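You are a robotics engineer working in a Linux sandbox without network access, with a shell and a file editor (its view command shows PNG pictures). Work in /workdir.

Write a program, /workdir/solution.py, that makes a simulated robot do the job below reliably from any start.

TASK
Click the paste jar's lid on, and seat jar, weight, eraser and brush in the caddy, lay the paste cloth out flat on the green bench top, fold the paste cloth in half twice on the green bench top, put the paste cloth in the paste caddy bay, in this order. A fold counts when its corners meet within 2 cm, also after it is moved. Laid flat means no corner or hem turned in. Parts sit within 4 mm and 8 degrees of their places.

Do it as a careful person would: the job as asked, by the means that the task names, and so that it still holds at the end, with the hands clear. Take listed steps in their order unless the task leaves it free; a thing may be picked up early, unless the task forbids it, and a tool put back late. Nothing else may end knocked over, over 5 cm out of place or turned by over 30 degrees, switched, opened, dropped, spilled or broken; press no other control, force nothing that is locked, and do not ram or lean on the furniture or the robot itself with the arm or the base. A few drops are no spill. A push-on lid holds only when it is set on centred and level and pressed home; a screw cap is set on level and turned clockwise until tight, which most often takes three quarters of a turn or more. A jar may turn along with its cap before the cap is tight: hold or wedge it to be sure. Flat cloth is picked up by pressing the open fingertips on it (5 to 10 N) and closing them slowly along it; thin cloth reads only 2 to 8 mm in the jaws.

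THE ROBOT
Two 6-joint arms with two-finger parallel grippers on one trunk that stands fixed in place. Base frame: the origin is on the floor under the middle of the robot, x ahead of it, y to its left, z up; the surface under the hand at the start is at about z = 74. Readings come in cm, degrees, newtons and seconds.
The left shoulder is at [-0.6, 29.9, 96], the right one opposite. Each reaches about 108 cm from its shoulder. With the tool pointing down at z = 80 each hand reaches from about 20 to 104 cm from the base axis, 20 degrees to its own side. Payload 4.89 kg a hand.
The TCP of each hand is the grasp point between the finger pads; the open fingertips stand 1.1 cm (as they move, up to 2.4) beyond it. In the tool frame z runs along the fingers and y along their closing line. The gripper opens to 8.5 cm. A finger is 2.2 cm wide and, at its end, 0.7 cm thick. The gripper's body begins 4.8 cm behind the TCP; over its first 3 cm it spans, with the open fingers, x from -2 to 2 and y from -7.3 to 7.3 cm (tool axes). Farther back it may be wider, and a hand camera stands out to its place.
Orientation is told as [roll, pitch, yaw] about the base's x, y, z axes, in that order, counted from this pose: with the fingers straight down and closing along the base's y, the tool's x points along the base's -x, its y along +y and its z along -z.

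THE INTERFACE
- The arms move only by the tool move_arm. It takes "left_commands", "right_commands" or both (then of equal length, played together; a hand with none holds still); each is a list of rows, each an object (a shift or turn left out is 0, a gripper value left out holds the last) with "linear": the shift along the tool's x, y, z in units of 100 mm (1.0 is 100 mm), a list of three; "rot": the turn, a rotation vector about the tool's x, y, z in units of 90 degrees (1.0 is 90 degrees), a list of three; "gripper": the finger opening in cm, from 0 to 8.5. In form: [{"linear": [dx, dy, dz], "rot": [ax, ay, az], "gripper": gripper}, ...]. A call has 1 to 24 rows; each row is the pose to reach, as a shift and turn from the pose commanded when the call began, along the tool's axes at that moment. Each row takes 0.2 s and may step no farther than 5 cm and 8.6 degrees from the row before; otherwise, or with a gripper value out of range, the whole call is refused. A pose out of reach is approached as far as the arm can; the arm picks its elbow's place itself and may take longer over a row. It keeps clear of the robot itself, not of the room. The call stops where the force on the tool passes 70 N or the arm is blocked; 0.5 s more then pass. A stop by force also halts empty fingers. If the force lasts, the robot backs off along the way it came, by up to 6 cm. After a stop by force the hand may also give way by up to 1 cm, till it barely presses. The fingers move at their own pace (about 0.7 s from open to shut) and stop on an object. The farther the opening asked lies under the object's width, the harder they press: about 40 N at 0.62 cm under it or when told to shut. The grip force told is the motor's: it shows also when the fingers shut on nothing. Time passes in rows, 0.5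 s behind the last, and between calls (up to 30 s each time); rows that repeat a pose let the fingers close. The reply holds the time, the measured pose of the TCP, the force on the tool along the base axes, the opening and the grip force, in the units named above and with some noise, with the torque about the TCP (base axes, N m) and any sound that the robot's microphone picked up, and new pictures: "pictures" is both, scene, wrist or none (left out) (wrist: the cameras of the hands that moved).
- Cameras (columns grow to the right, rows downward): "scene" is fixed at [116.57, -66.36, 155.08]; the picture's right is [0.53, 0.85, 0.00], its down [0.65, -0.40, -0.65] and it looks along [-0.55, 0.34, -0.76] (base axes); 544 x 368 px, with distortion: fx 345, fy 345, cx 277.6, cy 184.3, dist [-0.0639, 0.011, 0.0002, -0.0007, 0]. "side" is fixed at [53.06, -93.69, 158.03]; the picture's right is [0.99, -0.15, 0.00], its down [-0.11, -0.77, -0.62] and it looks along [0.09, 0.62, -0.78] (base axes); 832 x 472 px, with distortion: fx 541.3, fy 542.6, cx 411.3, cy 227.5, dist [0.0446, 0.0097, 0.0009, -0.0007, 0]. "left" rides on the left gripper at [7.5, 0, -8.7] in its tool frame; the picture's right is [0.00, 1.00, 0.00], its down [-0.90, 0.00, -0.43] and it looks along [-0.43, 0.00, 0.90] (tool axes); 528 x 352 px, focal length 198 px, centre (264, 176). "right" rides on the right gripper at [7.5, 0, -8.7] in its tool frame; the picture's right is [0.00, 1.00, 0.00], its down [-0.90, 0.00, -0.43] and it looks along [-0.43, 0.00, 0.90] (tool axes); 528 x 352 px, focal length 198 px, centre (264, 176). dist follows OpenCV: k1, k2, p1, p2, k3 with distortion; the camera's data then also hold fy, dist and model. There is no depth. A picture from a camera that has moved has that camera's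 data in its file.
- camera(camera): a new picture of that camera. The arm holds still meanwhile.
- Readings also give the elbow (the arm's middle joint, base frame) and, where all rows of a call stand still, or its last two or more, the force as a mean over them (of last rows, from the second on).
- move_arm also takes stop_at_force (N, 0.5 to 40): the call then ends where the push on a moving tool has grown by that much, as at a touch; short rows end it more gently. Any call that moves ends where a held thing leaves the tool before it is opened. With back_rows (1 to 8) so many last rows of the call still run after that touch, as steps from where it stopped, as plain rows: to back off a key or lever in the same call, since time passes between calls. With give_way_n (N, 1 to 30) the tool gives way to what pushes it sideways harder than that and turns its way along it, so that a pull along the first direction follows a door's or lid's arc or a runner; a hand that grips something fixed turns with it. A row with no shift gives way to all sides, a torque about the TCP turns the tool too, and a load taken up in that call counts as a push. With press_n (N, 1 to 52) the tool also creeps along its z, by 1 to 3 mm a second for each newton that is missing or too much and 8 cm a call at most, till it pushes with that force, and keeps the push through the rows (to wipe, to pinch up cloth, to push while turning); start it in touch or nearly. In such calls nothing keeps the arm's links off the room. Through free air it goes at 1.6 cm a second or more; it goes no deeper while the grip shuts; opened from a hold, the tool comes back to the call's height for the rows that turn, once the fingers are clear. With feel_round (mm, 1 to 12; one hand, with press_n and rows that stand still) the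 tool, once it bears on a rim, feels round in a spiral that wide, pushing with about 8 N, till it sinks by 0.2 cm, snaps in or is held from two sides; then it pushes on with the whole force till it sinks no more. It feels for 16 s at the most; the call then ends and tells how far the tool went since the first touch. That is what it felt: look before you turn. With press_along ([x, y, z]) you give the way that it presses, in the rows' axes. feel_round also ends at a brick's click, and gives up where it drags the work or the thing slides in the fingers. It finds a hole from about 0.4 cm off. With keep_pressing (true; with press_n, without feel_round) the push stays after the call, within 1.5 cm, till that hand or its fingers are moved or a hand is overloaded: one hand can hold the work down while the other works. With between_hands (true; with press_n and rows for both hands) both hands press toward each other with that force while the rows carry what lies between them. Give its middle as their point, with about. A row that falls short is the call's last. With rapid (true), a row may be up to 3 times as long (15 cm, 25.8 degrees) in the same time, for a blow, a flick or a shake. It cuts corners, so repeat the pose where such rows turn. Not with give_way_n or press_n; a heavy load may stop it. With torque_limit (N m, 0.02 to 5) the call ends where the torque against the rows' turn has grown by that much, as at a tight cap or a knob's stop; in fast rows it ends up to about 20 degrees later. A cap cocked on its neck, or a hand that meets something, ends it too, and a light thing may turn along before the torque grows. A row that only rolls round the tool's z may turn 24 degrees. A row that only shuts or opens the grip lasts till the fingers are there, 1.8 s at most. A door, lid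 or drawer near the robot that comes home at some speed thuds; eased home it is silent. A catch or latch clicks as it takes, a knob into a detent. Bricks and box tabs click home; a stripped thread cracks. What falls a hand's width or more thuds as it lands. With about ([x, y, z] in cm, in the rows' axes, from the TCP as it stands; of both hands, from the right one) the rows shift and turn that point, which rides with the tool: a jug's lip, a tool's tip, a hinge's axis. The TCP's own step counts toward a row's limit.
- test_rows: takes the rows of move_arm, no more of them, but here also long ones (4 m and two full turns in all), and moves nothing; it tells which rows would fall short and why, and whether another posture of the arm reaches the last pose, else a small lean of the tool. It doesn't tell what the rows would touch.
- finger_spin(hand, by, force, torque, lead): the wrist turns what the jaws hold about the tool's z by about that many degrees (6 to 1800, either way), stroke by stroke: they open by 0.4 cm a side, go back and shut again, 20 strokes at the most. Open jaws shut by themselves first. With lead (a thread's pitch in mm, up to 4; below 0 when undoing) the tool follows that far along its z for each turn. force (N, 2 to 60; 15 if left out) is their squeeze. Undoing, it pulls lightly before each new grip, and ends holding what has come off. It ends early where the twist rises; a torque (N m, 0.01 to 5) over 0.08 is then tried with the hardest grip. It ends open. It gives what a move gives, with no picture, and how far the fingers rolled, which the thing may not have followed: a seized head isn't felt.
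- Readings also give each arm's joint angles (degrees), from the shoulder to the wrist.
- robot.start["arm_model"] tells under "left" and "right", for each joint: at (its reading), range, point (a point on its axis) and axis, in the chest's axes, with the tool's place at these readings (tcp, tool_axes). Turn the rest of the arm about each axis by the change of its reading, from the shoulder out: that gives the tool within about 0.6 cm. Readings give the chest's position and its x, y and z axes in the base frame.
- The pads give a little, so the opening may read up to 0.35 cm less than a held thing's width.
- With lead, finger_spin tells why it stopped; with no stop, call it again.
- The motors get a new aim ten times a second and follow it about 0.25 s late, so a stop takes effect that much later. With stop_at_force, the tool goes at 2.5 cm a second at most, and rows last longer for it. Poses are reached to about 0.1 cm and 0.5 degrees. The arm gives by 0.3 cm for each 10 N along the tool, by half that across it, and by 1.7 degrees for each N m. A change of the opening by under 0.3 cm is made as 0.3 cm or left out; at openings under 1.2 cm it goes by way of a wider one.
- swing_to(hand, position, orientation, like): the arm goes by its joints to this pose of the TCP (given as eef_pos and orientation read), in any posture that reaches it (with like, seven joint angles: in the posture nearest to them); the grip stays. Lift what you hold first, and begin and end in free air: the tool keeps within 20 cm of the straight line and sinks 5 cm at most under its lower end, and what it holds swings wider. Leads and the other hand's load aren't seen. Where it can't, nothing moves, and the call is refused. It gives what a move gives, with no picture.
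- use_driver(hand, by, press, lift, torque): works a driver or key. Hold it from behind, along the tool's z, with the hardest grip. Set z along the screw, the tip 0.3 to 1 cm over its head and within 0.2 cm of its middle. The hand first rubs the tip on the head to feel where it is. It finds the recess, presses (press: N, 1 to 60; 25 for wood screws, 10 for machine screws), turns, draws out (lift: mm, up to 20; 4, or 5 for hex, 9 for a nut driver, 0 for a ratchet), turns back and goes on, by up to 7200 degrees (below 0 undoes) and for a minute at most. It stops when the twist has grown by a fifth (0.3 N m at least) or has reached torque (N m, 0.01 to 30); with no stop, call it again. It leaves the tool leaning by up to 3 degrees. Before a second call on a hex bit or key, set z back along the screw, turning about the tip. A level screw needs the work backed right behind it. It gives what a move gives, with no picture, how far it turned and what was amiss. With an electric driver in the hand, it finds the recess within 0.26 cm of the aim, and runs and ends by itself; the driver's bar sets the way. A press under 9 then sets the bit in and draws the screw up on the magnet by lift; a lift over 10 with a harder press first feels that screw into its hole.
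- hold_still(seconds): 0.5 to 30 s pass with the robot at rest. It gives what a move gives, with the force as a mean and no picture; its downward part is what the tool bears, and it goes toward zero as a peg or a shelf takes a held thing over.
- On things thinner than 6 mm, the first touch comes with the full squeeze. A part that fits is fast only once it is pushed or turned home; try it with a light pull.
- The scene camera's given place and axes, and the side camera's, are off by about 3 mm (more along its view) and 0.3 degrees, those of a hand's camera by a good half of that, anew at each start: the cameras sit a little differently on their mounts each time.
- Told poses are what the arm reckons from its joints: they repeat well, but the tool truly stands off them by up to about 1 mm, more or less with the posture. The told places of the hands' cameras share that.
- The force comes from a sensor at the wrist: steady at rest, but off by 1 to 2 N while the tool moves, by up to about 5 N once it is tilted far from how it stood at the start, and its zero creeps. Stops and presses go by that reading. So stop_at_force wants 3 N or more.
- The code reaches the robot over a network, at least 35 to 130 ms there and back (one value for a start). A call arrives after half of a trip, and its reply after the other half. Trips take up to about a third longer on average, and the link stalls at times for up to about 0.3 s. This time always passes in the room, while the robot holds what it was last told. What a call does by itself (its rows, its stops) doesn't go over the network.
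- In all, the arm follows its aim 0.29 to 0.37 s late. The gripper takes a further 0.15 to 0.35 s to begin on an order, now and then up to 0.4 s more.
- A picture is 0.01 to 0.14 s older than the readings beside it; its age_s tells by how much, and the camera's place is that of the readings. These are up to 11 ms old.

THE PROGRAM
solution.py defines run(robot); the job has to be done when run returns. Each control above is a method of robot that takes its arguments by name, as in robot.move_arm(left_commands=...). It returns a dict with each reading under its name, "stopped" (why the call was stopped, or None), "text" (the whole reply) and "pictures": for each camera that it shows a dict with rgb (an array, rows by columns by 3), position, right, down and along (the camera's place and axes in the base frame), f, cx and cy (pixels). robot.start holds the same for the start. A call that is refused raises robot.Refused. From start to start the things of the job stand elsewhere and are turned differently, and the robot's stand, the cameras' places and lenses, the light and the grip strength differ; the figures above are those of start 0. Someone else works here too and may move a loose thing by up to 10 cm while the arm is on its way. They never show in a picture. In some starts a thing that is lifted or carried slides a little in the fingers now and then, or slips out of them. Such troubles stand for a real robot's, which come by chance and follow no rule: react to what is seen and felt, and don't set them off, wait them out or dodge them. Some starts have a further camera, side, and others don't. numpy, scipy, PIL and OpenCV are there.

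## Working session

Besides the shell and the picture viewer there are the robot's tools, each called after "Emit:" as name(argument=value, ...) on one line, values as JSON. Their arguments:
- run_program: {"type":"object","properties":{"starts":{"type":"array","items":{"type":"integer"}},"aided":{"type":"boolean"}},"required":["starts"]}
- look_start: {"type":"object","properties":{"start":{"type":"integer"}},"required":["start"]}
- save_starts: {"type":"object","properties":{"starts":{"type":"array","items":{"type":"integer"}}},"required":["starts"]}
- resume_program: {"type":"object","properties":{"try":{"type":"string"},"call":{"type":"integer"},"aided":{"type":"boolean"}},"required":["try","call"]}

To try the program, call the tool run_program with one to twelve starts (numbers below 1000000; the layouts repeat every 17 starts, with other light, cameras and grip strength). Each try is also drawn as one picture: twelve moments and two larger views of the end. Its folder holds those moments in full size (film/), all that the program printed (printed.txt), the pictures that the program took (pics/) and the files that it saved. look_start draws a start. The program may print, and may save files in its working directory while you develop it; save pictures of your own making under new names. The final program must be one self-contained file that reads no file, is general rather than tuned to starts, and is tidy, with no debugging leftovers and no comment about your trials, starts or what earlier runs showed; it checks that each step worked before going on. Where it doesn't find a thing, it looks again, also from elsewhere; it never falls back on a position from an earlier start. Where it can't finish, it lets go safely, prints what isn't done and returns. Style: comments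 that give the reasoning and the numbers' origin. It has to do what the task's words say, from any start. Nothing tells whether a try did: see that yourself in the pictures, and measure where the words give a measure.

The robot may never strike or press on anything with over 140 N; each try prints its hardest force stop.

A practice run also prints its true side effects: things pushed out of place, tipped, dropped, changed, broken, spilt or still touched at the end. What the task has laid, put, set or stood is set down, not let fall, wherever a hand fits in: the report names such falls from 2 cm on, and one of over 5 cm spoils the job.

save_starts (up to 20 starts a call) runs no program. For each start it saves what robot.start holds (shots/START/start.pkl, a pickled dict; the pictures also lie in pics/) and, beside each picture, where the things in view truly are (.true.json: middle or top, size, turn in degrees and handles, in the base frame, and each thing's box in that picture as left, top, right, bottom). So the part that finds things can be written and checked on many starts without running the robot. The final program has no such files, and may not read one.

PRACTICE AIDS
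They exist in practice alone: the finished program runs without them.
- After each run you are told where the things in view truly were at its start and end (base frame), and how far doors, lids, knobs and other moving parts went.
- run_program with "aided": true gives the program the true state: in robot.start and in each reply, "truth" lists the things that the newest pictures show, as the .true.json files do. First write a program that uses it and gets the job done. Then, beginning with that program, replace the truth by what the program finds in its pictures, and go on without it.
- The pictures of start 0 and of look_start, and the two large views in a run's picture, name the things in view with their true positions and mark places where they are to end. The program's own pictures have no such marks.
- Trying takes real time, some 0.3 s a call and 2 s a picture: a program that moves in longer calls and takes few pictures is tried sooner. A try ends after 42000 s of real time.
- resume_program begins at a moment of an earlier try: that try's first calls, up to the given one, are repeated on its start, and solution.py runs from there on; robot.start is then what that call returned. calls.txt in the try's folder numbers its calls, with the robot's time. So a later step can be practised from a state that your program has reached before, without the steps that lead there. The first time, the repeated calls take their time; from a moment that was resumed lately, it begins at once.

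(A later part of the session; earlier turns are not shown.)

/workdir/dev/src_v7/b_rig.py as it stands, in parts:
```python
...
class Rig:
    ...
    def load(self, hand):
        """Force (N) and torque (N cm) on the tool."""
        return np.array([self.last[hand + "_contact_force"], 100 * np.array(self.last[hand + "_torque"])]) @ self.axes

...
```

```bash
cd /workdir; for s in 446 455 453; do echo == $s; grep -E '^LAID|^comb|^far|^pinch|^bite|TROUBLE|STOP|^half|^out' runs/034_start$s/log.txt | cut -c1-200; done | head -150
```

```text
== 446
LAID area 0.39 lack 8.5 side 14.5 idle 0 | [[38.7 -29.2 0.5] [36.5 -43.9 0.5] [43.9 -43.1 3.0] [50.1 -31.7 0.1]] 0.38 5.1
pinch t 238.9 right [ 39.4 -41.1  79.7] 138 [ 1. -0.] F [0.5, 0.1, 0.0] w 0.27
LAID area 0.77 lack 5.1 side 22.1 idle 0 | [[9.8 -21.7 0.7] [23.0 -36.7 0.3] [8.2 -46.3 0.5] [-2.7 -33.7 -3.6]] 0.74 3.0
out False [[9.7, -21.0], [-3.3, -39.8]] | [[-1.4 -41.2 -0.1] [11.7 -25.5 0.3] [23.4 -38.6 0.7] [11.4 -53.1 0.1]] 0.74 3.0
out False [[1.6, -23.6], [1.2, -47.0]] | [[4.0 -46.7 0.7] [5.6 -26.4 0.3] [22.8 -30.2 0.7] [22.0 -48.7 0.1]] 0.75 2.9
out True [[-1.6, -23.5], [-1.6, -47.1]] | [[1.1 -46.6 0.5] [2.4 -26.2 0.3] [19.7 -29.5 0.5] [20.2 -47.7 0.1]] 0.75 3.0
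bite [('r', -20, [3.0, 0.0, 2.0], 0.24), ('l', -10.0, [-1.0, -1.0, 2.0], 0.27)]
comb 23.5
LAID area 0.91 lack 2.9 side 25.5 idle 1 | [[26.2 -46.6 0.2] [29.0 -25.8 0.1] [5.4 -20.7 0.1] [4.2 -46.2 0.1]] 0.84 3.2
out True [[-1.4, -22.4], [-1.5, -48.4]] | [[23.9 -47.6 0.1] [24.0 -23.2 0.1] [-1.4 -22.6 -0.8] [-1.2 -48.1 -0.4]] 0.99 1.3
bite [('r', -25, [3.0, 0.0, 0.0], 0.17), ('l', -12.5, [-0.0, -2.0, 2.0], 0.2)]
far 24.5
LAID area 0.86 lack 2.9 side 25.8 idle 1 | [[20.3 -47.7 0.1] [18.9 -24.4 0.1] [-0.3 -22.5 -4.6] [-1.0 -48.0 -4.6]] 0.83 1.4
LAID area 1.07 lack 1.2 side 25.8 idle 1 | [[27.6 -47.8 0.1] [26.0 -24.4 0.1] [2.3 -22.6 0.1] [2.3 -48.1 0.1]] 1.0 1.5
out True [[-1.5, -22.2], [-1.5, -48.2]] | [[23.8 -47.6 0.1] [22.3 -24.4 0.1] [-1.4 -22.4 -0.6] [-1.3 -48.0 -0.6]] 0.99 1.4
bite [('r', -25, [3.0, 0.0, 1.0], 0.2), ('l', -12.5, [0.0, -2.0, 3.0], 0.2)]
comb 23.5
LAID area 1.07 lack 0.5 side 24.8 idle 1 | [[1.4 -47.8 0.1] [2.3 -23.4 1.6] [26.5 -22.1 0.5] [26.8 -47.6 0.1]] 1.0 1.6
out True [[-1.6, -22.2], [-1.7, -48.0]] | [[-1.0 -47.7 0.1] [-0.8 -23.3 1.0] [23.9 -22.0 0.5] [24.3 -47.4 0.1]] 1.0 1.0
bite [('r', -25, [3.0, 0.0, 1.0], 0.2), ('l', -12.5, [-0.0, -1.0, 1.0], 0.2)]
comb 23.5
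LAID area 1.07 lack -0.2 side 26.0 idle 2 | [[26.2 -47.9 0.2] [26.7 -22.5 0.1] [1.0 -21.9 0.1] [0.9 -47.7 0.1]] 1.0 0.9
out True [[-1.3, -22.1], [-1.3, -48.3]] | [[23.7 -48.3 0.1] [24.2 -22.9 0.1] [-1.1 -22.3 -1.0] [-1.2 -48.0 -1.0]] 1.0 0.9
bite [('r', -25, [3.0, -0.0, 3.0], 1.12), ('l', -12.5, [-1.0, -2.0, 2.0], 0.2)]
comb 23.5
LAID area 0.92 lack 2.1 side 25.9 idle 3 | [[2.0 -44.8 0.1] [5.3 -19.4 0.5] [24.8 -22.1 3.5] [21.7 -46.8 0.3]] 0.88 3.5
out True [[-1.4, -22.1], [-1.5, -48.3]] | [[-1.0 -48.0 -0.6] [-1.5 -22.4 -0.1] [18.0 -22.3 3.2] [18.3 -47.3 0.3]] 0.86 3.2
bite [('r', -25, [3.0, 1.0, 0.0], 0.17), ('l', -12.5, [-1.0, -2.0, 2.0], 0.2)]
comb 23.5
LAID area 1.08 lack -0.2 side 26.0 idle 4 | [[26.5 -47.9 0.1] [26.9 -22.5 0.1] [1.1 -21.8 0.1] [0.9 -47.7 0.1]] 1.0 0.8
pinch t 636.6 right [  4.1 -46.1  79.4] 114 [-0. -0.] F [-0.3, -0.1, -0.8] w 0.31
LAID area 0.85 lack 6.2 side 25.6 idle 0 | [[8.3 -49.1 2.7] [-2.3 -37.5 -5.6] [11.1 -19.4 0.8] [24.3 -33.2 0.7]] 0.83 2.7
out False [[-4.3, -29.7], [10.8, -50.4]] | [[-2.3 -28.0 0.8] [8.3 -17.1 0.4] [27.0 -34.6 0.8] [12.1 -46.9 0.5]] 0.8 3.3
out False [[1.1, -22.2], [2.0, -48.2]] | [[4.2 -23.0 2.5] [17.1 -19.4 0.4] [24.3 -44.0 0.7] [5.1 -46.1 0.6]] 0.77 3.3
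out True [[-0.3, -22.4], [-2.1, -47.4]] | [[-1.9 -22.7 -4.5] [18.6 -21.0 0.4] [20.4 -46.4 0.8] [-2.9 -46.6 -3.6]] 0.83 2.2
out False [[-2.2, -22.9], [-2.2, -47.7]] | [[-2.6 -23.1 -2.0] [19.9 -20.2 0.4] [23.2 -45.7 0.8] [-2.0 -46.7 1.4]] 0.94 2.3
out False [[0.2, -22.8], [1.3, -48.1]] | [[0.1 -22.9 0.1] [20.8 -20.1 0.9] [26.7 -44.9 0.7] [2.0 -47.2 1.9]] 0.92 3.2
out False [[1.1, -22.6], [1.4, -48.0]] | [[1.1 -22.6 0.1] [20.8 -20.0 0.8] [27.0 -44.9 0.7] [2.4 -47.2 1.9]] 0.91 3.4
out True [[-2.0, -22.6], [-1.2, -48.0]] | [[-1.8 -22.8 -0.3] [21.6 -20.7 1.0] [24.3 -45.9 0.8] [-0.5 -47.0 2.1]] 0.96 2.2
bite [('r', -25, [3.0, 0.0, 3.0], 0.27), ('l', -12.5, [-1.0, -1.0, 0.0], 0.2)]
comb 23.5
LAID area 1.07 lack -0.1 side 25.5 idle 1 | [[28.6 -22.6 0.2] [3.2 -20.4 0.1] [1.2 -46.0 0.1] [26.6 -47.8 0.6]] 1.0 0.9
out True [[-1.7, -22.2], [-1.6, -48.2]] | [[24.3 -22.7 0.2] [-1.1 -22.3 -0.5] [-1.3 -47.9 -0.6] [24.0 -47.8 0.6]] 0.99 0.9
bite [('r', -25, [3.0, 0.0, 1.0], 0.17), ('l', -12.5, [-1.0, -1.0, 0.0], 0.2)]
comb 23.5
LAID area 1.08 lack -0.2 side 25.8 idle 1 | [[1.1 -21.9 0.1] [26.5 -22.4 0.8] [26.3 -47.9 0.7] [1.2 -47.4 0.6]] 1.0 1.0
out True [[-1.6, -22.1], [-1.5, -48.3]] | [[-1.4 -22.2 -0.1] [24.0 -22.9 0.8] [23.9 -48.3 0.7] [-1.3 -47.9 -0.2]] 0.99 0.8
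bite [('r', -25, [4.0, -0.0, 6.0], 0.2), ('l', -12.5, [-2.0, -1.0, 3.0], 0.17)]
comb 23.5
LAID area 1.08 lack -0.3 side 26.0 idle 2 | [[26.6 -22.2 0.3] [1.1 -22.0 0.1] [0.7 -47.8 0.1] [26.3 -47.8 0.6]] 1.0 0.6
LAID area 1.08 lack -0.3 side 26.0 idle 2 | [[27.9 -22.4 0.3] [2.3 -22.3 0.1] [2.1 -48.0 0.1] [27.5 -48.1 0.6]] 1.0 0.6
out True [[-1.5, -21.9], [-1.4, -48.1]] | [[24.2 -22.2 0.3] [-1.0 -22.3 -0.9] [-1.0 -48.0 -0.9] [24.1 -47.9 0.6]] 1.0 0.6
bite [('r', -20, [3.0, 0.0, 0.0], 0.17), ('l', -10.0, [-1.0, -1.0, 1.0], 0.2)]
half [  5.4 -19.2] True [  1.8 -44.9] True | [[5.4 -19.4 0.1] [10.4 -23.0 5.3] [9.4 -47.6 5.4] [2.1 -44.8 0.1]] 0.58 6.1
half [  5.4 -19.2] True [  1.8 -44.9] True | [[5.4 -19.4 0.1] [7.9 -22.9 4.1] [7.0 -47.5 4.3] [2.1 -44.8 0.1]] 0.55 5.0
half [  5.4 -19.2] True [nan nan] False | [[5.4 -19.4 0.1] [5.9 -23.0 3.4] [4.8 -47.5 3.4] [2.1 -44.8 0.1]] 0.51 4.2
half [  4.4 -19.2] True [  1.2 -44.9] True | [[4.2 -19.4 0.2] [10.4 -23.0 5.3] [9.5 -47.5 5.4] [1.4 -44.8 0.2]] 0.61 6.1
half [  4.4 -19.4] True [  1.2 -44.9] True | [[4.2 -19.4 0.2] [7.9 -22.9 4.1] [6.9 -47.4 4.2] [1.4 -44.8 0.2]] 0.56 5.0
half [  4.4 -19.2] True [nan nan] False | [[4.2 -19.4 0.2] [5.9 -23.0 3.3] [5.0 -47.5 3.4] [1.4 -44.8 0.2]] 0.53 4.2
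half [  4.4 -19.2] True [  1.2 -44.7] True | [[4.4 -19.2 0.2] [10.3 -23.0 5.2] [9.4 -47.5 5.3] [1.5 -44.8 0.2]] 0.6 6.1
half [  4.4 -19.2] True [  1.2 -44.9] True | [[4.4 -19.2 0.2] [7.9 -22.9 4.2] [6.9 -47.4 4.3] [1.5 -44.8 0.2]] 0.56 5.1
half [  4.4 -19.2] True [  1.2 -44.9] True | [[4.4 -19.2 0.2] [5.9 -23.0 3.3] [5.0 -47.5 3.5] [1.5 -44.8 0.2]] 0.53 4.3
TROUBLE the lower half does not lie straight
LAID area 0.62 lack 5.3 side 26.1 idle 0 | [[4.9 -19.4 0.2] [9.0 -21.4 0.2] [5.6 -46.2 0.2] [1.6 -44.9 0.3]] 0.59 1.6
out True [[-1.9, -22.2], [-1.4, -48.3]] | [[-1.8 -22.3 0.1] [2.7 -23.6 0.2] [2.8 -48.7 0.2] [-1.2 -48.0 -0.7]] 0.57 1.6
bite [('r', -25, [3.0, 0.0, 3.0], 0.2), ('l', -12.5, [-1.0, -1.0, 1.0], 0.2)]
far 24.5
LAID area 0.88 lack 2.3 side 25.6 idle 1 | [[-2.1 -22.4 -4.7] [19.3 -23.1 1.2] [20.6 -47.7 0.8] [-1.5 -47.9 -4.4]] 0.86 1.2
LAID area 1.08 lack 0.3 side 26.0 idle 0 | [[1.7 -22.5 0.1] [26.3 -23.2 1.2] [27.7 -47.8 0.8] [2.4 -48.2 0.5]] 1.0 1.2
out True [[-1.6, -22.2], [-1.5, -48.2]] | [[-1.6 -22.3 -0.1] [23.0 -23.6 1.2] [23.9 -48.1 0.9] [-1.5 -48.0 -0.7]] 0.99 1.2
bite [('r', -25, [4.0, -0.0, 5.0], 0.2), ('l', -12.5, [-1.0, -1.0, 0.0], 0.17)]
half [  2.9 -22.6] True [  2.4 -47.9] True | [[9.0 -22.3 6.2] [3.0 -22.6 0.1] [2.8 -48.0 0.1] [9.4 -47.9 5.4]] 0.56 6.2
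out True [[4.9, -18.7], [-1.8, -44.0]] | [[5.0 -19.2 0.4] [4.9 -19.4 0.1] [-1.5 -43.8 -0.5] [-1.3 -43.8 0.2]] 0.53 1.1
bite [('l', -14.891059517518585, [-1.0, -1.0, 2.0], 0.27)]
out False [[1.2, -17.3], [5.2, -30.4]] | [[1.5 -17.4 0.3] [1.5 -17.8 0.1] [1.8 -17.5 0.8] [2.2 -17.3 0.5]] 0.27 2.4
out True [[-1.7, -16.7], [1.7, -29.9]] | [[-1.4 -16.8 0.2] [-1.1 -17.4 -0.7] [-1.4 -17.0 0.7] [-0.8 -16.8 0.4]] 0.27 2.5
== 455
TROUBLE the eraser did not go into its place
LAID area 0.42 lack 8.0 side 14.1 idle 0 | [[37.9 -29.3 0.5] [35.5 -44.0 0.5] [43.1 -42.8 3.0] [51.3 -30.9 0.4]] 0.39 5.1
pinch t 253.7 right [ 38.5 -40.6  79.6] 141 [ 0. -0.] F [0.4, -0.1, -0.1] w 0.23
LAID area 0.47 lack 15.3 side 25.4 idle 0 | [[8.8 -25.6 0.6] [22.2 -34.2 1.5] [6.6 -31.7 0.5] [-1.8 -41.1 1.1]] 0.45 3.3
out False [[1.6, -21.9], [1.0, -48.3]] | [[17.3 -33.5 0.7] [6.1 -45.2 2.2] [12.1 -30.9 0.5] [2.2 -22.1 0.5]] 0.44 3.3
out True [[-1.4, -21.9], [-1.5, -48.3]] | [[14.4 -33.4 0.7] [3.2 -45.0 2.2] [9.2 -30.7 0.5] [-0.7 -21.9 0.4]] 0.45 3.3
bite [('r', -25, [1.0, -2.0, 5.0], 0.32), ('l', -12.5, [0.0, -0.0, -2.0], 0.16)]
comb 23.5
LAID area 0.55 lack 10.3 side 25.4 idle 1 | [[5.3 -34.7 0.1] [27.4 -44.7 0.1] [17.3 -29.1 0.1] [26.4 -21.2 0.1]] 0.51 2.8
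out False [[-4.8, -38.1], [20.3, -45.3]] | [[12.7 -20.4 0.1] [-1.4 -38.9 -2.2] [15.2 -33.6 0.1] [20.5 -44.4 0.1]] 0.51 2.6
out False [[1.4, -21.5], [0.9, -47.9]] | [[23.4 -34.5 0.1] [1.1 -24.5 0.1] [11.2 -40.1 0.1] [1.9 -47.8 0.1]] 0.51 3.2
out True [[-1.1, -21.3], [-1.5, -48.1]] | [[20.6 -34.9 0.1] [-1.4 -24.9 0.1] [8.3 -40.4 0.1] [-0.8 -48.1 0.1]] 0.52 3.2
out False [[1.1, -21.8], [1.1, -48.6]] | [[23.1 -34.9 0.1] [0.9 -25.4 0.1] [11.2 -40.6 0.1] [2.0 -48.5 0.2]] 0.51 3.1
out True [[-1.4, -21.8], [-1.5, -48.2]] | [[20.4 -34.8 0.1] [-1.7 -25.2 0.0] [8.3 -40.5 0.1] [-0.8 -48.4 0.1]] 0.51 3.1
bite [('r', -25, [1.0, -2.0, 7.0], 0.21), ('l', -12.5, [0.0, 1.0, 0.0], 0.32)]
comb 23.5
LAID area 0.57 lack 15.6 side 21.0 idle 1 | [[6.0 -32.9 0.1] [20.5 -21.3 2.9] [8.6 -32.0 0.3] [24.9 -49.2 1.5]] 0.5 3.2
out False [[1.7, -23.8], [0.7, -49.6]] | [[2.1 -24.2 0.1] [20.4 -27.7 2.9] [4.6 -25.5 0.3] [1.9 -49.0 1.4]] 0.51 3.3
out True [[-1.8, -22.3], [-1.6, -47.9]] | [[-1.3 -22.5 -0.1] [17.1 -25.7 2.8] [1.2 -23.8 0.3] [-0.7 -47.4 1.4]] 0.5 3.3
bite [('r', -20, [1.0, -1.0, 3.0], 0.21), ('l', -10.0, [0.0, 0.0, -2.0], 0.16)]
comb 23.5
LAID area 1.04 lack 0.8 side 25.6 idle 2 | [[26.3 -22.0 0.3] [0.6 -22.6 0.3] [1.4 -48.0 0.1] [26.4 -44.4 0.1]] 1.0 1.5
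out True [[-2.0, -22.2], [-1.3, -47.9]] | [[24.0 -22.6 0.3] [-1.6 -22.3 0.3] [-1.3 -47.9 -0.7] [23.9 -47.5 0.5]] 0.99 1.2
bite [('r', -25, [-2.0, -1.0, -1.0], 0.16), ('l', -12.5, [-0.0, 0.0, -1.0], 0.16)]
comb 23.5
LAID area 1.07 lack -0.1 side 26.0 idle 1 | [[1.3 -21.8 0.1] [27.1 -22.6 0.4] [26.2 -48.0 0.6] [1.0 -47.3 0.9]] 1.0 1.2
out True [[-1.4, -21.8], [-1.3, -48.0]] | [[-1.1 -22.2 -0.5] [24.5 -22.8 0.4] [23.8 -48.2 0.6] [-1.4 -47.9 0.0]] 0.99 0.7
bite [('r', -25, [1.0, -2.0, 4.0], 0.21), ('l', -12.5, [1.0, -0.0, 1.0], 0.21)]
comb 23.5
LAID area 1.07 lack -0.1 side 25.8 idle 2 | [[27.3 -23.2 0.2] [1.4 -22.1 0.1] [0.7 -47.9 0.1] [26.2 -48.6 0.5]] 1.0 0.5
out True [[-1.6, -21.9], [-1.1, -47.7]] | [[24.4 -22.9 0.3] [-1.3 -22.1 -0.6] [-1.1 -47.9 -1.3] [23.7 -48.3 0.5]] 0.99 0.5
bite [('r', -20, [1.0, -1.0, 2.0], 0.23), ('l', -20, [0.0, -0.0, 1.0], 0.16)]
comb 23.5
LAID area 1.07 lack -0.1 side 25.8 idle 3 | [[1.1 -25.0 0.1] [26.9 -22.8 0.3] [29.0 -48.0 0.9] [4.1 -50.6 0.1]] 1.0 1.0
out True [[-1.4, -22.0], [-1.4, -48.0]] | [[-1.3 -22.3 -0.6] [24.4 -23.2 0.3] [23.4 -48.4 0.9] [-1.2 -48.0 -1.1]] 0.99 1.1
bite [('r', -20, [-1.0, -1.0, 0.0], 0.16), ('l', -10.0, [1.0, 0.0, 1.0], 0.21)]
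comb 23.5
LAID area 1.06 lack -0.2 side 25.4 idle 4 | [[26.9 -22.7 0.4] [1.1 -22.1 0.1] [0.7 -47.4 0.1] [26.0 -48.1 0.6]] 1.0 0.7
pinch t 726.1 right [  4.4 -45.7  79.5] 116 [ 0. -0.] F [-0.2, 0.6, -0.6] w 0.21
LAID area 0.55 lack 15.1 side 19.4 idle 0 | [[-3.7 -43.5 -2.9] [7.4 -21.5 0.3] [21.7 -34.5 2.6] [4.9 -28.7 0.4]] 0.53 2.6
out False [[1.4, -25.3], [1.4, -51.1]] | [[1.7 -50.7 0.6] [1.8 -25.5 0.3] [21.0 -28.8 3.2] [3.1 -33.0 0.4]] 0.55 3.2
out True [[-1.7, -22.4], [-1.4, -47.8]] | [[-1.4 -47.8 0.6] [-1.4 -22.5 0.0] [17.9 -25.9 3.2] [-0.0 -30.0 0.5]] 0.53 3.2
bite [('r', -25, [-1.0, -1.0, 1.0], 0.21), ('l', -12.5, [0.0, 0.0, -2.0], 0.21)]
comb 23.5
LAID area 0.97 lack 3.0 side 24.7 idle 1 | [[29.8 -47.3 1.0] [26.5 -21.9 0.2] [1.0 -25.8 0.1] [8.4 -50.3 0.4]] 0.92 1.8
out False [[3.1, -21.8], [0.8, -47.4]] | [[28.5 -28.2 0.1] [3.6 -22.0 0.3] [2.1 -47.4 0.1] [18.1 -51.7 0.4]] 0.85 3.0
out True [[-1.8, -22.6], [-1.3, -48.2]] | [[24.0 -24.7 0.1] [-1.5 -22.7 -0.5] [-1.0 -48.3 0.0] [19.3 -49.9 0.4]] 0.91 2.0
bite [('r', -25, [-1.0, -1.0, 1.0], 0.21), ('l', -12.5, [-0.0, 0.0, -1.0], 0.21)]
far 24.5
LAID area 0.88 lack 2.2 side 25.2 idle 1 | [[20.7 -22.3 0.3] [-0.8 -23.0 -4.7] [-1.0 -48.4 -4.1] [20.9 -47.8 0.4]] 0.87 0.7
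LAID area 1.07 lack -0.1 side 25.8 idle 1 | [[27.6 -22.2 0.2] [1.8 -22.6 0.1] [2.2 -48.2 0.1] [27.5 -47.7 0.4]] 0.99 0.6
out True [[-1.6, -22.2], [-1.2, -48.2]] | [[24.2 -22.3 0.2] [-1.5 -22.4 -0.3] [-1.2 -48.1 -0.6] [24.1 -47.6 0.5]] 0.99 0.7
bite [('r', -25, [-1.0, -1.0, -1.0], 0.16), ('l', -12.5, [0.0, 0.0, -2.0], 0.21)]
half [  2.9 -22.1] True [  3.4 -48. ] True | [[3.1 -22.4 0.1] [9.2 -22.7 6.0] [10.2 -48.3 4.9] [3.7 -47.8 0.1]] 0.58 6.0
out True [[4.9, -18.7], [-1.7, -43.7]] | [[5.0 -18.9 0.1] [5.2 -19.2 0.3] [-1.3 -43.8 0.1] [-1.6 -43.3 -0.4]] 0.52 1.3
bite [('l', -14.609644533736514, [0.0, 0.0, 0.0], 0.23)]
out False [[1.2, -17.1], [4.9, -29.8]] | [[1.7 -17.1 0.1] [1.9 -17.3 0.3] [1.7 -17.7 0.8] [2.1 -17.6 0.8]] 0.27 2.7
out True [[-1.8, -17.0], [1.8, -29.6]] | [[-1.4 -16.8 0.0] [-1.2 -17.0 0.2] [-1.3 -17.5 0.7] [-1.0 -17.4 0.8]] 0.27 2.6
bite [('r', 15.858935361546386, [3.0, -0.0, 6.0], 0.44)]
== 453
  STOP 105.1 stopped in row 8 (left hand): the held thing left the tool; the commanded pose is now the measured o
TROUBLE stopped in row 8 (left hand): the held thing left the tool
  STOP 165.4 stopped in row 8 (left hand): the held thing left the tool; the commanded pose is now the measured o
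TROUBLE stopped in row 8 (left hand): the held thing left the tool
LAID area 0.19 lack 15.6 side 15.9 idle 0 | [[38.9 -28.4 0.5] [37.1 -44.1 0.5] [43.7 -43.8 3.1] [50.6 -31.2 0.1]] 0.38 4.9
pinch t 289.2 left [ 40.2 -39.7  79.5] -46 [ 30. -30.] F [2.2, 0.2, 1.2] w 0.16
  STOP 291.4 stopped in row 8 (left hand): the held thing left the tool; the commanded pose is now the measured o
TROUBLE stopped in row 8 (left hand): the held thing left the tool
LAID area 0.45 lack 8.2 side 17.8 idle 0 | [[30.5 -32.6 0.5] [34.3 -44.8 1.4] [48.0 -48.9 0.1] [50.7 -31.2 0.1]] 0.53 4.1
pinch t 307.4 left [ 34.2 -35.5  79.4] -41 [ 12. -10.] F [1.1, -0.2, 1.0] w 0.23
LAID area 0.47 lack 10.8 side 24.4 idle 0 | [[29.5 -33.8 1.8] [16.5 -30.9 0.3] [-2.6 -40.2 0.8] [8.0 -25.9 0.1]] 0.45 2.7
out False [[3.7, -22.5], [0.3, -46.8]] | [[3.6 -23.5 1.7] [2.4 -36.8 0.3] [17.1 -53.2 1.0] [0.4 -46.6 0.1]] 0.46 2.4
```

```bash
cd /workdir; cat dev/src/d_things.py
```

```text
# ---------------------------------------------------------------- the things

# All sizes are measured from close pictures. The caddy's origin is the middle of its bay;
# its pockets lie in a row on the bay's right, and the brush's forks beyond them.
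BAY_WALL = box((-10.6, 10.6), (-10.4, 10.4), 2.8)
CADDY = np.concatenate([
    BAY_WALL, box((-10, 10), (-9.8, 9.8), 2.8),
    box((-10.6, 10.6), (-20.7, 10.4), 0, foot=True, step=1),
    *[line(a, b, z) for z, y0, y1 in ((2.0, -17.5, -10.4), (0.8, -20.7, -17.5))
      for a, b in (((-10.6, y1), (-10.6, y0)), ((-10.6, y0), (10.6, y0)), ((10.6, y0), (10.6, y1)))],
    ring(2.6, 2.0, centre=(6.8, -13.97)), ring(2.08, 2.0, centre=(-7.16, -13.97)),
    box((-1.84, 1.3), (-16.05, -11.89), 2.0)])
TRAY = np.concatenate([box((-10, 10), (-11.3, 11.3), 1.8), box((-9.7, 9.7), (-11, 11), 1.8),
                       box((-10, 10), (-11.3, 11.3), 0, foot=True, step=1)])


def find_caddy(shot):
    """The caddy's pose and the share of its edges found. A wooden oblong of its size with
    other colours around it is a first guess; the edges decide."""
    ahead = on_level(shot, np.array([shot["cx"], shot["cy"]]), BENCH).round()
    plan = Plan(shot, ahead - 80, ahead + 80, BENCH + 1.5, 1)
    red, blue, _ = tints_off_bench(plan.rgb, plan.seen)
    wood = np.float32(plan.seen & (red > 0.5 * np.percentile(red[plan.seen], 97)) & (blue > -0.35))
    grid, guesses = np.moveaxis(np.mgrid[-24:25, -24:25], 0, -1), []
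    for turn in range(-90, 90, 4):
        outside = (np.abs(turned(grid, -turn)) - [10.6, 15.55]).max(-1)
        body, rim = outside < 0, (outside > 1) & (outside < 4)
        scores = cv2.filter2D(wood, -1, body / body.sum() - rim / rim.sum(), borderType=cv2.BORDER_CONSTANT)
        middle = plan.low + np.unravel_index(scores.argmax(), scores.shape)
        guesses.append((scores.max(), [*middle + turned([0, 5.15], turn), BENCH, turn]))
    guesses.sort(key=lambda guess: -guess[0])
    return max((fit(shot, CADDY, np.array(guess), 2.5, 4, rows=1000) for _, guess in guesses[:8:2]),
               key=lambda found: found[1])


def front_edge(shots, low, high, rows=1000):
    """The x at y = 0 and the turn of the bench's front edge, sought within a box: going inward,
    the picture turns green and light there. Medians pass over whatever hides a part of it."""
    points = []
    for shot in shots:
        plan = Plan(shot, low, high, BENCH, 10, rows)
        red, _, light = tints(ndimage.gaussian_filter(plan.rgb, (2, 5, 0)))
        step = ndimage.gaussian_filter1d(light - 3 * red, 3, 0, order=1)
        step[~ndimage.binary_erosion(plan.seen, iterations=8)] = 0
        points += [(plan.x[column.argmax(), 0], y) for y, column in zip(plan.y[0, ::5], step.T[::5]) if column.max() > 0.01]
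    if len(points) < 40:
        raise Trouble("the bench's front edge is not to be seen")
    slope, x = siegelslopes(*np.transpose(points))
    return x, -np.degrees(np.arctan(slope))


@dataclass(eq=False)
class Part:
    name: str
    shape: np.ndarray       # its edges, turned as it lies in the caddy, the origin at its foot
    height: float
    colour: Callable        # of its top, from the tints relative to the bench
    width: float = 0        # between the jaws
    tips: float = 0         # height of the fingertips over its foot, clear of the pocket's rim
    seat: tuple = ()        # where its foot belongs in the caddy
    turns: tuple = ()       # the turns at which it looks the same; none if it is round
    tinted: np.ndarray = None   # the edges of what has that colour, where not all of it does
    toppled: bool = False


def is_blue(red, blue, light):
    return (blue > 0.3) & (red < 0.25)


LID = Part("lid", np.concatenate([ring(2.6, 1.15), ring(2.6, 0, foot=True)]), 1.2, is_blue, 5.2, 0.2)
OPEN_JAR = Part("jar", np.concatenate([ring(2.4, 4.8), ring(2.5, 0.1, foot=True)]), 4.8,
                lambda red, blue, light: (abs(red - 0.24) < 0.15) & (abs(blue - 0.1) < 0.2) & (light > -0.2))
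JAR = Part("jar", np.concatenate([ring(2.6, 5.25), ring(2.5, 0.1, foot=True)]), 5.3, is_blue,
           5.2, 3.1, (6.8, -13.97, 0.8))
WEIGHT = Part("weight", np.concatenate([ring(2, 2.3), ring(1.05, 4.3)[::2], ring(2, 0.05, foot=True)]), 4.3,
              lambda red, blue, light: (blue < -0.3) & (red > 0.2), 4.0, 1.4, (-7.16, -13.97, 0.8))
ERASER = Part("eraser", np.concatenate([box((-1.5, 1.5), (-2, 2), z, z < 1, 0.3) for z in (2.75, 0.05)]), 2.8,
              lambda red, blue, light: (red > 0.1) & (blue > -0.03) & (light > -0.8),
              4.0, 1.5, (-0.27, -13.97, 0.8), (0, 180))
# The red handle reaches from -8.5 to 3 cm; ferrule and bristles point toward the jar.
BRUSH = Part("brush", np.concatenate([*[line((-8.5, y), (3, y), 0.65) for y in (-0.7, 0.7)],
                                      *[line((x, -0.6), (x, 0.6), 0.8, step=0.15) for x in (-8.5, 3, 5.5, 8.5)]]),
             1.3, lambda red, blue, light: (red > 0.45) & (blue > -0.08) & (light < red - 0.55),
             1.5, 0.2, (0, -19.1, 2.2), (0,))
JAR.tinted, BRUSH.tinted = np.concatenate([ring(2.6, 5.25), ring(2.6, 4.1)]), BRUSH.shape[BRUSH.shape[:, 0] <= 3]
SEATED = (JAR, WEIGHT, ERASER, BRUSH)


def on_its_side(part, grip):
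    """A round part that lies with its top toward +x. Its origin is under the height grip."""
    def tipped(shape):
        return None if shape is None else shape[:, 2::-1] * [1, 1, -1] + [-grip, 0, part.width / 2]

    return replace(part, shape=tipped(part.shape), tinted=tipped(part.tinted), height=part.width,
                   tips=part.width / 2 - 0.9, turns=(0,), toppled=True)


TOPPLED = {JAR: [on_its_side(JAR, 2.6)], WEIGHT: [on_its_side(WEIGHT, 1.3)]}


def brush_slip(shot, spine):
    """How far the held brush has shifted along itself, by where its handle shows between the
    fingers. spine gives the points of its top at distances from its middle, as they should be."""
    marks, slips = np.arange(-12, 12, 0.2), np.arange(-10, 10, 0.2)
    pixels = project(shot, spine(marks))
    red = BRUSH.colour(*sample(np.dstack(tints_off_bench(shot["rgb"] + 1.0)), pixels).T)
    handle = np.abs(marks - slips[:, None] + 2.75) < 5.75
    return slips[((red != handle) & (pixels[:, 1] > 0)).sum(1).argmin()]


FOUND = 0.4     # a part with clear bench all round scores about 0.8


class Sight:
    """A hand's picture, sorted by colour into the green bench and the things on it."""

    def __init__(self, shot):
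        self.shot = shot
        self.tints = tints_off_bench(shot["rgb"][:FINGER_ROW] + 1.0)
        self.things = (self.tints[0] > 0.12) | (np.abs(self.tints[1]) > 0.25)

    def outline_of(self, shape, pose):
        return cv2.convexHull(np.int32(project(self.shot, placed(shape, pose)).clip(-500, 1000)))

    def body(self, shape, pose):
        return cv2.fillConvexPoly(np.zeros(self.things.shape, np.uint8), self.outline_of(shape, pose), 1)

    def shows(self, part, pose):
        """Whether the part's colour fills a good share of its outline at this pose."""
        body = self.body(part.shape, pose) > 0
        return body.any() and part.colour(*self.tints)[body].mean() > 0.3

    def match(self, part, pose):
        """Shifts the part's outline by up to 2 cm to where it is filled with a thing of the right
        colour and has bench around it. Returns a score from 0 to 1 and the pose."""
        body, colour = self.body(part.shape, pose), part.colour(*self.tints)
        if body.sum() < 0.9 * cv2.contourArea(self.outline_of(part.shape, pose)) or not body.any():
            return 0, pose
        rim = cv2.dilate(body, np.ones((9, 9), np.uint8)) - body
        left, top, width, height = cv2.boundingRect(rim | body)
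        reach = round(2 * self.shot["f"] / norm(self.shot["position"] - pose[:3]))

        def mean(image, mask):
            window = np.pad(image, reach, "edge")[top:top + height + 2 * reach, left:left + width + 2 * reach]
            mask = np.float32(mask[top:top + height, left:left + width])
            return cv2.matchTemplate(np.float32(window), mask / max(mask.sum(), 1), cv2.TM_CCORR)

        tinted = self.body(part.tinted, pose) if part.toppled and part.tinted is not None else body
        scores = (mean(self.things, body) ** 2 - mean(self.things, rim)) * np.minimum(mean(colour, tinted) / 0.45, 1)
        if part is BRUSH:
            # So that it isn't seen end for end, the red must lie in the handle and not in the head.
            handle = self.body(part.tinted, pose)
            red = mean(colour, handle) - mean(colour, body > handle)
            scores -= 0.7 * (red.max() - red) + 0.25 * (1 - mean(self.things, body > handle))
        middle = pose[:3] + [0, 0, part.height / 2]
        shift = np.array(np.unravel_index(scores.argmax(), scores.shape)[::-1]) - reach
        moved = on_level(self.shot, project(self.shot, middle) + shift, middle[2])
        return scores.max(), np.array([*moved, *pose[2:]])

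    def guesses(self, part):
        """Poses that would explain the patches of a part's colour on the bench's front half."""
        labels, _ = ndimage.label(ndimage.binary_erosion(part.colour(*self.tints)))
        for label in np.flatnonzero(np.bincount(labels.ravel())[1:] > 15) + 1:
            spot = on_level(self.shot, np.argwhere(labels == label)[:, ::-1] + 0.5, BENCH + 0.7 * part.height)
            spread, ways = np.linalg.eigh(np.cov(spot.T))
            centre, way = spot.mean(0), ways[:, 1]
            if spread[1] > 25 or not (-1 < centre[0] < 40 and -70 < centre[1] < 20):
                continue
            turns = range(0, 360 // len(part.turns), 10) if part.turns else [0]
            offset = (0, 0) if part.tinted is None else part.tinted[:, :2].mean(0)
            for turn in (bearing(way), bearing(-way)) if part is BRUSH else turns:
                yield np.array([*(centre - turned(offset, turn)), BENCH, turn])

    def find(self, part, near=None):
        """A score from 0 to 1 and the pose, fitted to the edges, of a part on the bench."""
        matches = [self.match(part, guess) for guess in (self.guesses(part) if near is None else [near])]
        score, pose = max(matches, key=lambda match: match[0], default=(0, None))
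        if score < FOUND or part.toppled:
            return score, pose
        return score, settle(Edges(self.shot), part.shape, self.match(part, pose)[1], 10 if part.turns else 0)[0]

    def on_caddy(self, part, caddy, others):
        """The places that a part covers somewhere on the caddy: the largest patch of its colour
        that is neither wood nor one of the others, (part, pose). None if its size is wrong."""
        room = cv2.dilate(self.body(CADDY, caddy + [0, 0, 1, 0]), np.ones((9, 9), np.uint8)) > 0
        for other, pose in others:
            room &= cv2.dilate(self.body(other.shape, pose), np.ones((7, 7), np.uint8)) == 0
        red, blue, _ = (tint - np.median(tint[room]) for tint in self.tints)
        patch = largest(ndimage.binary_opening(room & part.colour(*self.tints) & (np.hypot(red, blue) > 0.22)))
        patch &= 0.1 < patch.sum() / max(1, self.body(part.shape, caddy - [0, 5, 0, 0]).sum()) < 2
        return on_level(self.shot, np.argwhere(patch)[:, ::-1] + 0.5, BENCH + 0.8 + 0.7 * part.height)

    def clutter(self, part, pose):
        """Places around a part where something else is on the bench."""
        others = ndimage.binary_opening(self.things) & (cv2.dilate(self.body(part.shape, pose), np.ones((9, 9), np.uint8)) == 0)
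        places = on_level(self.shot, np.argwhere(others)[::3, ::-1] + 0.5, BENCH + 1.5)
        return places[places[:, 0] > 1.5]
```

```bash
cd /workdir; ls runs/034_start444/*.pkl | xargs -n1 basename | tr '\n' ' '; sed -n '/took weight/,/took brush/p' runs/034_start444/log.txt | cut -c1-200; cat dev/t_raw.py; python3 - <<'E'
import pickle,glob
p=pickle.load(open(sorted(glob.glob('runs/034_start444/*final.pkl'))[0],'rb'))
print(p['truth']['eraser'])
p=pickle.load(open(sorted(glob.glob('runs/034_start445/*final.pkl'))[0],'rb'))
print(p['truth']['eraser'])
E
```

```text
p001_v.pkl p002_v.pkl p003_cal.pkl p004_cal.pkl p005_cal.pkl p006_edge.pkl p007_edge.pkl p008_seek_jar.pkl p009_seek_jar.pkl p010_over_jar.pkl p011_seek_lid.pkl p012_seek_lid.pkl p013_over_lid.pkl p014_close_lid.pkl p015_seek_jar.pkl p016_seek_jar.pkl p017_over_jar.pkl p018_seek_lid.pkl p019_seek_lid.pkl p020_over_lid.pkl p021_close_lid.pkl p022_close_jar.pkl p023_seek_jar.pkl p024_seek_jar.pkl p025_over_jar.pkl p026_close_jar.pkl p027_caddy_jar.pkl p028_set_jar.pkl p029_seek_weight.pkl p030_seek_weight.pkl p031_over_weight.pkl p032_close_weight.pkl p033_caddy_weight.pkl p034_set_weight.pkl p035_seek_eraser.pkl p036_seek_eraser.pkl p037_over_eraser.pkl p038_close_eraser.pkl p039_caddy_eraser.pkl p040_fetch_eraser.pkl p041_seek_eraser.pkl p042_seek_eraser.pkl p043_over_eraser.pkl p044_close_eraser.pkl p045_caddy_eraser.pkl p046_fetch_eraser.pkl p047_fetch_eraser.pkl p048_fetch_eraser.pkl p049_seek_eraser.pkl p050_seek_eraser.pkl p051_over_eraser.pkl p052_close_eraser.pkl p053_caddy_eraser.pkl p054_set_eraser.pkl p055_seek_brush.pkl p056_seek_brush.pkl p057_over_brush.pkl p058_close_brush.pkl p059_caddy_brush.pkl p060_set_brush.pkl p061_tray.pkl p062_tray.pkl p063_tray.pkl p064_laid.pkl p065_laid.pkl p066_out.pkl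 p067_out.pkl p068_laid.pkl p069_laid.pkl p070_out.pkl p071_half.pkl p072_half.pkl p073_down.pkl p074_fold1.pkl p075_out.pkl p076_arcend.pkl p077_fold2.pkl p078_out.pkl p079_out.pkl p080_bay.pkl p081_bay.pkl p082_bay.pkl p083_final.pkl p084_end.pkl took weight 3.96 hold 0 0 -11
saw caddy q0.93 [0.08 0.  ] -0.1
  down -0.0 [-0.3  0.2  0.8] [-0.04  0.07] z74.8 tilt0
SET weight [-0.04  0.07] z74.8 tilt0
saw eraser q0.86 [0.05 0.04] 0.3
took eraser 3.84 hold 310 0 180
saw caddy q0.80 [ 0.11 -0.02] -0.2
  down 1.65 [ 0.4 -0.5  1.6] [0.17 0.07] z76.0 tilt0
  touch 1.62 [-1.2 -1.1  5.6] [1.3 2. ] [0.17 0.07] z76.0 tilt0
TROUBLE the eraser did not go into its place
saw eraser q0.78 [0.04 0.02] 0.3
took eraser 3.84 hold 310 0 180
saw caddy q0.80 [0.07 0.01] -0.1
  down 1.39 [0.1 1.5 5.8] [-0.03 -0.03] z74.8 tilt0
  touch 1.38 [-1.3  0.   6.6] [0.6 1.5] [-0.03 -0.03] z74.8 tilt0
  STOP 196.3 stopped in row 2 (left hand): the held thing left the tool; the commanded pose is now the measured o
TROUBLE stopped in row 2 (left hand): the held thing left the tool
fetch [ 31.7 -14.8] t 213.3 left [ 31.7 -14.8  78.5] -60 [-0.  0.] F [0.5, -0.1, 0.0] w 4.4
  STOP 216.7 stopped in row 14 (left hand): the held thing left the tool; the commanded pose is now the measured 
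  NOTE 216.7 heard: thud, thud
TROUBLE stopped in row 14 (left hand): the held thing left the tool
saw eraser q0.87 [0.04 0.05] 0.7
took eraser 3.84 hold 13 0 0
saw caddy q0.81 [0.08 0.  ] -0.2
  down 0.02 [-0.4 -0.4  1.5] [0.07 0.07] z74.8 tilt90
SET eraser [0.07 0.07] z74.8 tilt90
saw brush q0.79 [ 0.13 -0.06] 0.6
took brush 1.48 hold -104 0 0
import sys; sys.path.insert(0,'dev')
from data import *
G=lib('a_geom','c_view')
F=[f for t in sys.argv[2].split(',') for f in pics(t,sys.argv[1].split(','),sys.argv[3] if len(sys.argv)>3 else '*')]
k=float(os.environ.get('K',1)); n=int(os.environ.get('N',3))
def d(f):
    p=pic(f); im=p['rgb'][...,::-1].copy()
    for i,u in enumerate(G['project'](p,p['corners'])): cv2.circle(im,tuple(int(v) for v in u.clip(-999,999)),2,[(0,0,255),(255,0,0),(0,0,0),(255,0,255)][i],-1)
    return label(cv2.resize(im,None,fx=k,fy=k,interpolation=cv2.INTER_AREA),p['name'])
grid(chunks([d(f) for f in F[:int(os.environ.get('M',12))]],n),'dev/m1.png')
{'name': 'eraser', 'centre': [89.8, 26.2, 76.3], 'size': [4.0, 3.0, 2.8], 'yaw': -90.0, 'tilt': 90, 'foot_top_z': [74.8, 77.8]}
{'name': 'eraser', 'centre': [89.7, 26.1, 76.2], 'size': [4.0, 3.0, 2.8], 'yaw': 90.0, 'tilt': 0, 'foot_top_z': [74.8, 77.6]}
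```

```bash
cd /workdir; python3 - <<'E'
import pickle,cv2,numpy as np
L=[]
for n in ['p038_close_eraser','p044_close_eraser','p047_fetch_eraser','p052_close_eraser','p053_caddy_eraser','p054_set_eraser']:
    p=pickle.load(open('runs/034_start444/%s.pkl'%n,'rb')); im=p['rgb'][...,::-1]
    print(n,p['truth']['eraser'])
    L.append(cv2.resize(im[40:240,164:364],None,fx=2,fy=2,interpolation=cv2.INTER_CUBIC))
cv2.imwrite('dev/m1.png',np.vstack([np.hstack(L[:3]),np.hstack(L[3:])]))
E
```

```text
p038_close_eraser {'name': 'eraser', 'centre': [73.8, 8.6, 75.4], 'size': [4.0, 3.0, 2.8], 'yaw': -140.0, 'tilt': 0, 'foot_top_z': [74.0, 76.8]}
p044_close_eraser {'name': 'eraser', 'centre': [73.9, 8.7, 75.4], 'size': [4.0, 3.0, 2.8], 'yaw': -140.0, 'tilt': 0, 'foot_top_z': [74.0, 76.8]}
p047_fetch_eraser {'name': 'eraser', 'centre': [89.7, 26.1, 76.2], 'size': [4.0, 3.0, 2.8], 'yaw': -90.0, 'tilt': 0, 'foot_top_z': [74.8, 77.6]}
p052_close_eraser {'name': 'eraser', 'centre': [72.0, 8.2, 75.5], 'size': [4.0, 3.0, 2.8], 'yaw': -78.0, 'tilt': 90, 'foot_top_z': [74.0, 77.0]}
p053_caddy_eraser {'name': 'eraser', 'centre': [94.1, 26.2, 86.4], 'size': [4.0, 3.0, 2.8], 'yaw': -90.0, 'tilt': 90, 'foot_top_z': [84.9, 87.9]}
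p054_set_eraser {'name': 'eraser', 'centre': [89.8, 26.2, 76.3], 'size': [4.0, 3.0, 2.8], 'yaw': -90.0, 'tilt': 90, 'foot_top_z': [74.8, 77.8]}
```

View /workdir/dev/m1.png

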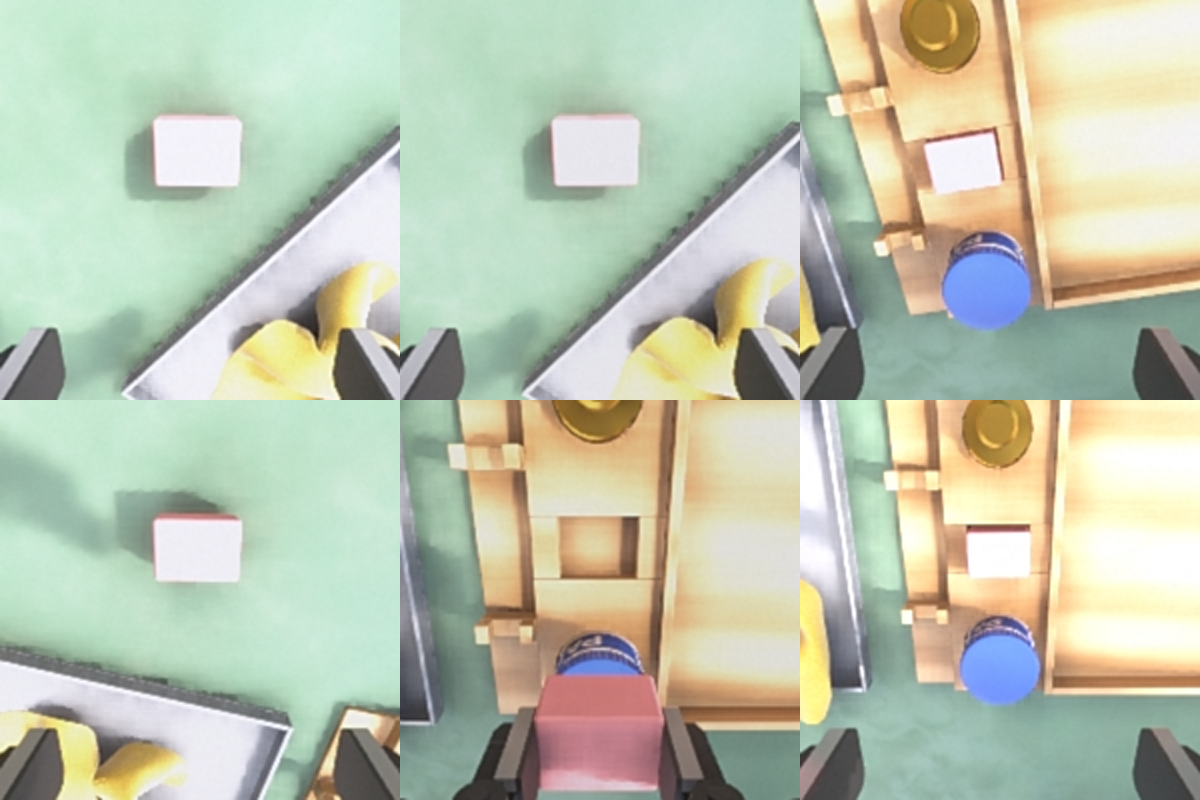

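```bash
cd /workdir; for d in runs/0{28,32,33,34}_start*; do if grep -q -E 'left the tool|did not go into|not held by' $d/log.txt; then echo "== ${d#runs/}"; awk '/^LAID/{exit} {print}' $d/log.txt | grep -E '^took|STOP|TROUBLE|^fetch|^stand_up|^SET|^postures|  touch' | grep -v 'TROUBLE stopped' | sed -E 's/stopped in row ([0-9]+) \((left|right) hand\): the held thing left.*/LEFT r\1/; s/^took (\S+) .*/\n  +\1/; s/^SET (\S+).*(tilt\S+)/SET \2/; s/^fetch (\[[^]]*\]).* w /fetch\1 w/; s/^stand_up.*/stand_up/; s/^postures.*(tilt\S+)/\1/; s/^  touch (\S+) .*/t\1/; s/TROUBLE the \S+ /!/' | tr '\n' ' ' | sed 's/  */ /g'; echo; fi; done
```

```text
== 028_start402
 +lid t0.15 +jar t-0.01 SET tilt0 +weight !was missed +weight t0.92 t0.71 t0.54 t0.48 SET tilt19 +eraser t1.16 t1.19 t1.17 t1.13 t1.17 t1.18 t1.19 t1.13 !did not go into its place +eraser t1.25 t1.26 t0.05 SET tilt0 +brush t-0.04 SET tilt0 
== 028_start403
 +lid !was missed +lid t0.16 +jar t0.02 SET tilt0 +weight t-0.05 SET tilt0 +eraser t0.68 t0.65 t0.66 t0.66 t0.66 t0.66 t0.66 t0.66 !did not go into its place +eraser STOP 240.3 LEFT r1 +eraser t1.23 t1.23 t1.22 t1.23 t1.21 t0.03 SET tilt0 +brush t-0.05 SET tilt0 +brush t-0.04 SET tilt0 
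== 028_start405
 +lid t0.21 +jar t-0.04 SET tilt0 +weight STOP 107.5 LEFT r2 +weight t-0.0 SET tilt0 +eraser t0.45 SET tilt0 +brush t-0.06 SET tilt0 
== 028_start409
 +lid t0.13 +jar t0.0 SET tilt0 +weight STOP 106.6 LEFT r4 +weight t-0.03 SET tilt0 +eraser t0.74 t0.74 t0.73 t0.72 t0.71 t0.71 t0.71 t0.72 !did not go into its place +eraser t1.23 t0.01 SET tilt0 +brush t-0.04 SET tilt0 
== 028_start411
 +lid t0.18 +jar STOP 81.6 LEFT r8 !was not found !was not found !was not found 
== 032_start420
 +lid !was missed +lid t0.14 +jar t0.07 SET tilt0 +weight t0.6 !did not go into its place tilt0 +weight t0.11 SET tilt0 +eraser t0.08 SET tilt0 +brush t0.01 SET tilt0 +brush t-0.31 SET tilt60 
== 032_start421
 +lid t0.19 +jar t0.03 SET tilt0 +weight t0.03 SET tilt0 +eraser t0.04 SET tilt0 +brush t0.04 SET tilt0 
== 032_start423
 +lid t0.12 +jar t0.02 SET tilt0 +weight t-0.01 SET tilt0 +eraser STOP 138.6 LEFT r4 +eraser t0.05 SET tilt0 +brush t-0.03 SET tilt0 
== 032_start424
 +lid t0.22 +jar t0.01 SET tilt0 +weight t0.3 SET tilt0 +eraser t0.05 SET tilt0 +brush t-0.07 SET tilt0 
== 032_start425
 +lid t0.19 +jar t-0.01 SET tilt0 +weight t0.03 SET tilt0 +eraser t0.08 SET tilt0 +brush t0.04 SET tilt0 
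== 032_start431
 +lid STOP 53.3 LEFT r8 +lid t0.17 +jar t-0.02 SET tilt0 +weight !was missed +weight STOP 169.6 LEFT r2 tilt0 +weight t-0.02 SET tilt0 +eraser t0.05 SET tilt0 +brush t-0.01 SET tilt0 
== 033_start434
 +lid t0.16 +jar SET tilt0 +weight SET tilt0 +eraser SET tilt0 +brush SET tilt0 
== 033_start436
 +lid t0.17 +jar SET tilt0 +weight t0.51 !did not go into its place tilt0 +weight SET tilt0 +eraser t0.49 SET tilt0 +brush SET tilt0 
== 033_start438
 +lid t0.25 +jar SET tilt0 +weight SET tilt0 +eraser t1.56 !did not go into its place +eraser SET tilt0 +brush SET tilt0 +brush SET tilt0 +brush SET tilt0 +brush !did not go into its place +brush SET tilt0 +brush SET tilt0 
== 033_start439
 +lid t0.23 +jar STOP 77.7 LEFT r5 tilt88 +jar stand_up tilt0 +jar STOP 142.9 LEFT r4 !was not found !was not found !was not found !was not found 
== 033_start442
 +lid t0.2 +jar SET tilt0 +weight t0.01 SET tilt0 +eraser SET tilt0 +brush t-0.02 SET tilt0 
== 034_start444
TROUBLE something is in the way at the lid +lid t0.21 +jar SET tilt0 +weight SET tilt0 +eraser t1.62 !did not go into its place +eraser t1.38 STOP 196.3 LEFT r2 fetch[ 31.7 -14.8] w4.4 STOP 216.7 LEFT r14 +eraser SET tilt90 +brush SET tilt0 
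== 034_start449
 +lid t0.37 +jar SET tilt0 +weight STOP 119.5 LEFT r5 tilt0 +weight SET tilt0 +eraser STOP 183.7 LEFT r9 +eraser SET tilt0 +brush SET tilt0 
== 034_start453
 +lid t0.2 +jar SET tilt0 +weight STOP 105.1 LEFT r8 tilt0 +weight SET tilt0 +eraser STOP 165.4 LEFT r8 fetch[28.4 -6.1] w2.92 +eraser SET tilt0 +brush SET tilt0 
== 034_start455
 +lid +jar SET tilt0 +weight SET tilt0 +eraser t1.67 !did not go into its place +eraser t0.36 SET tilt0 +brush SET tilt0 
```

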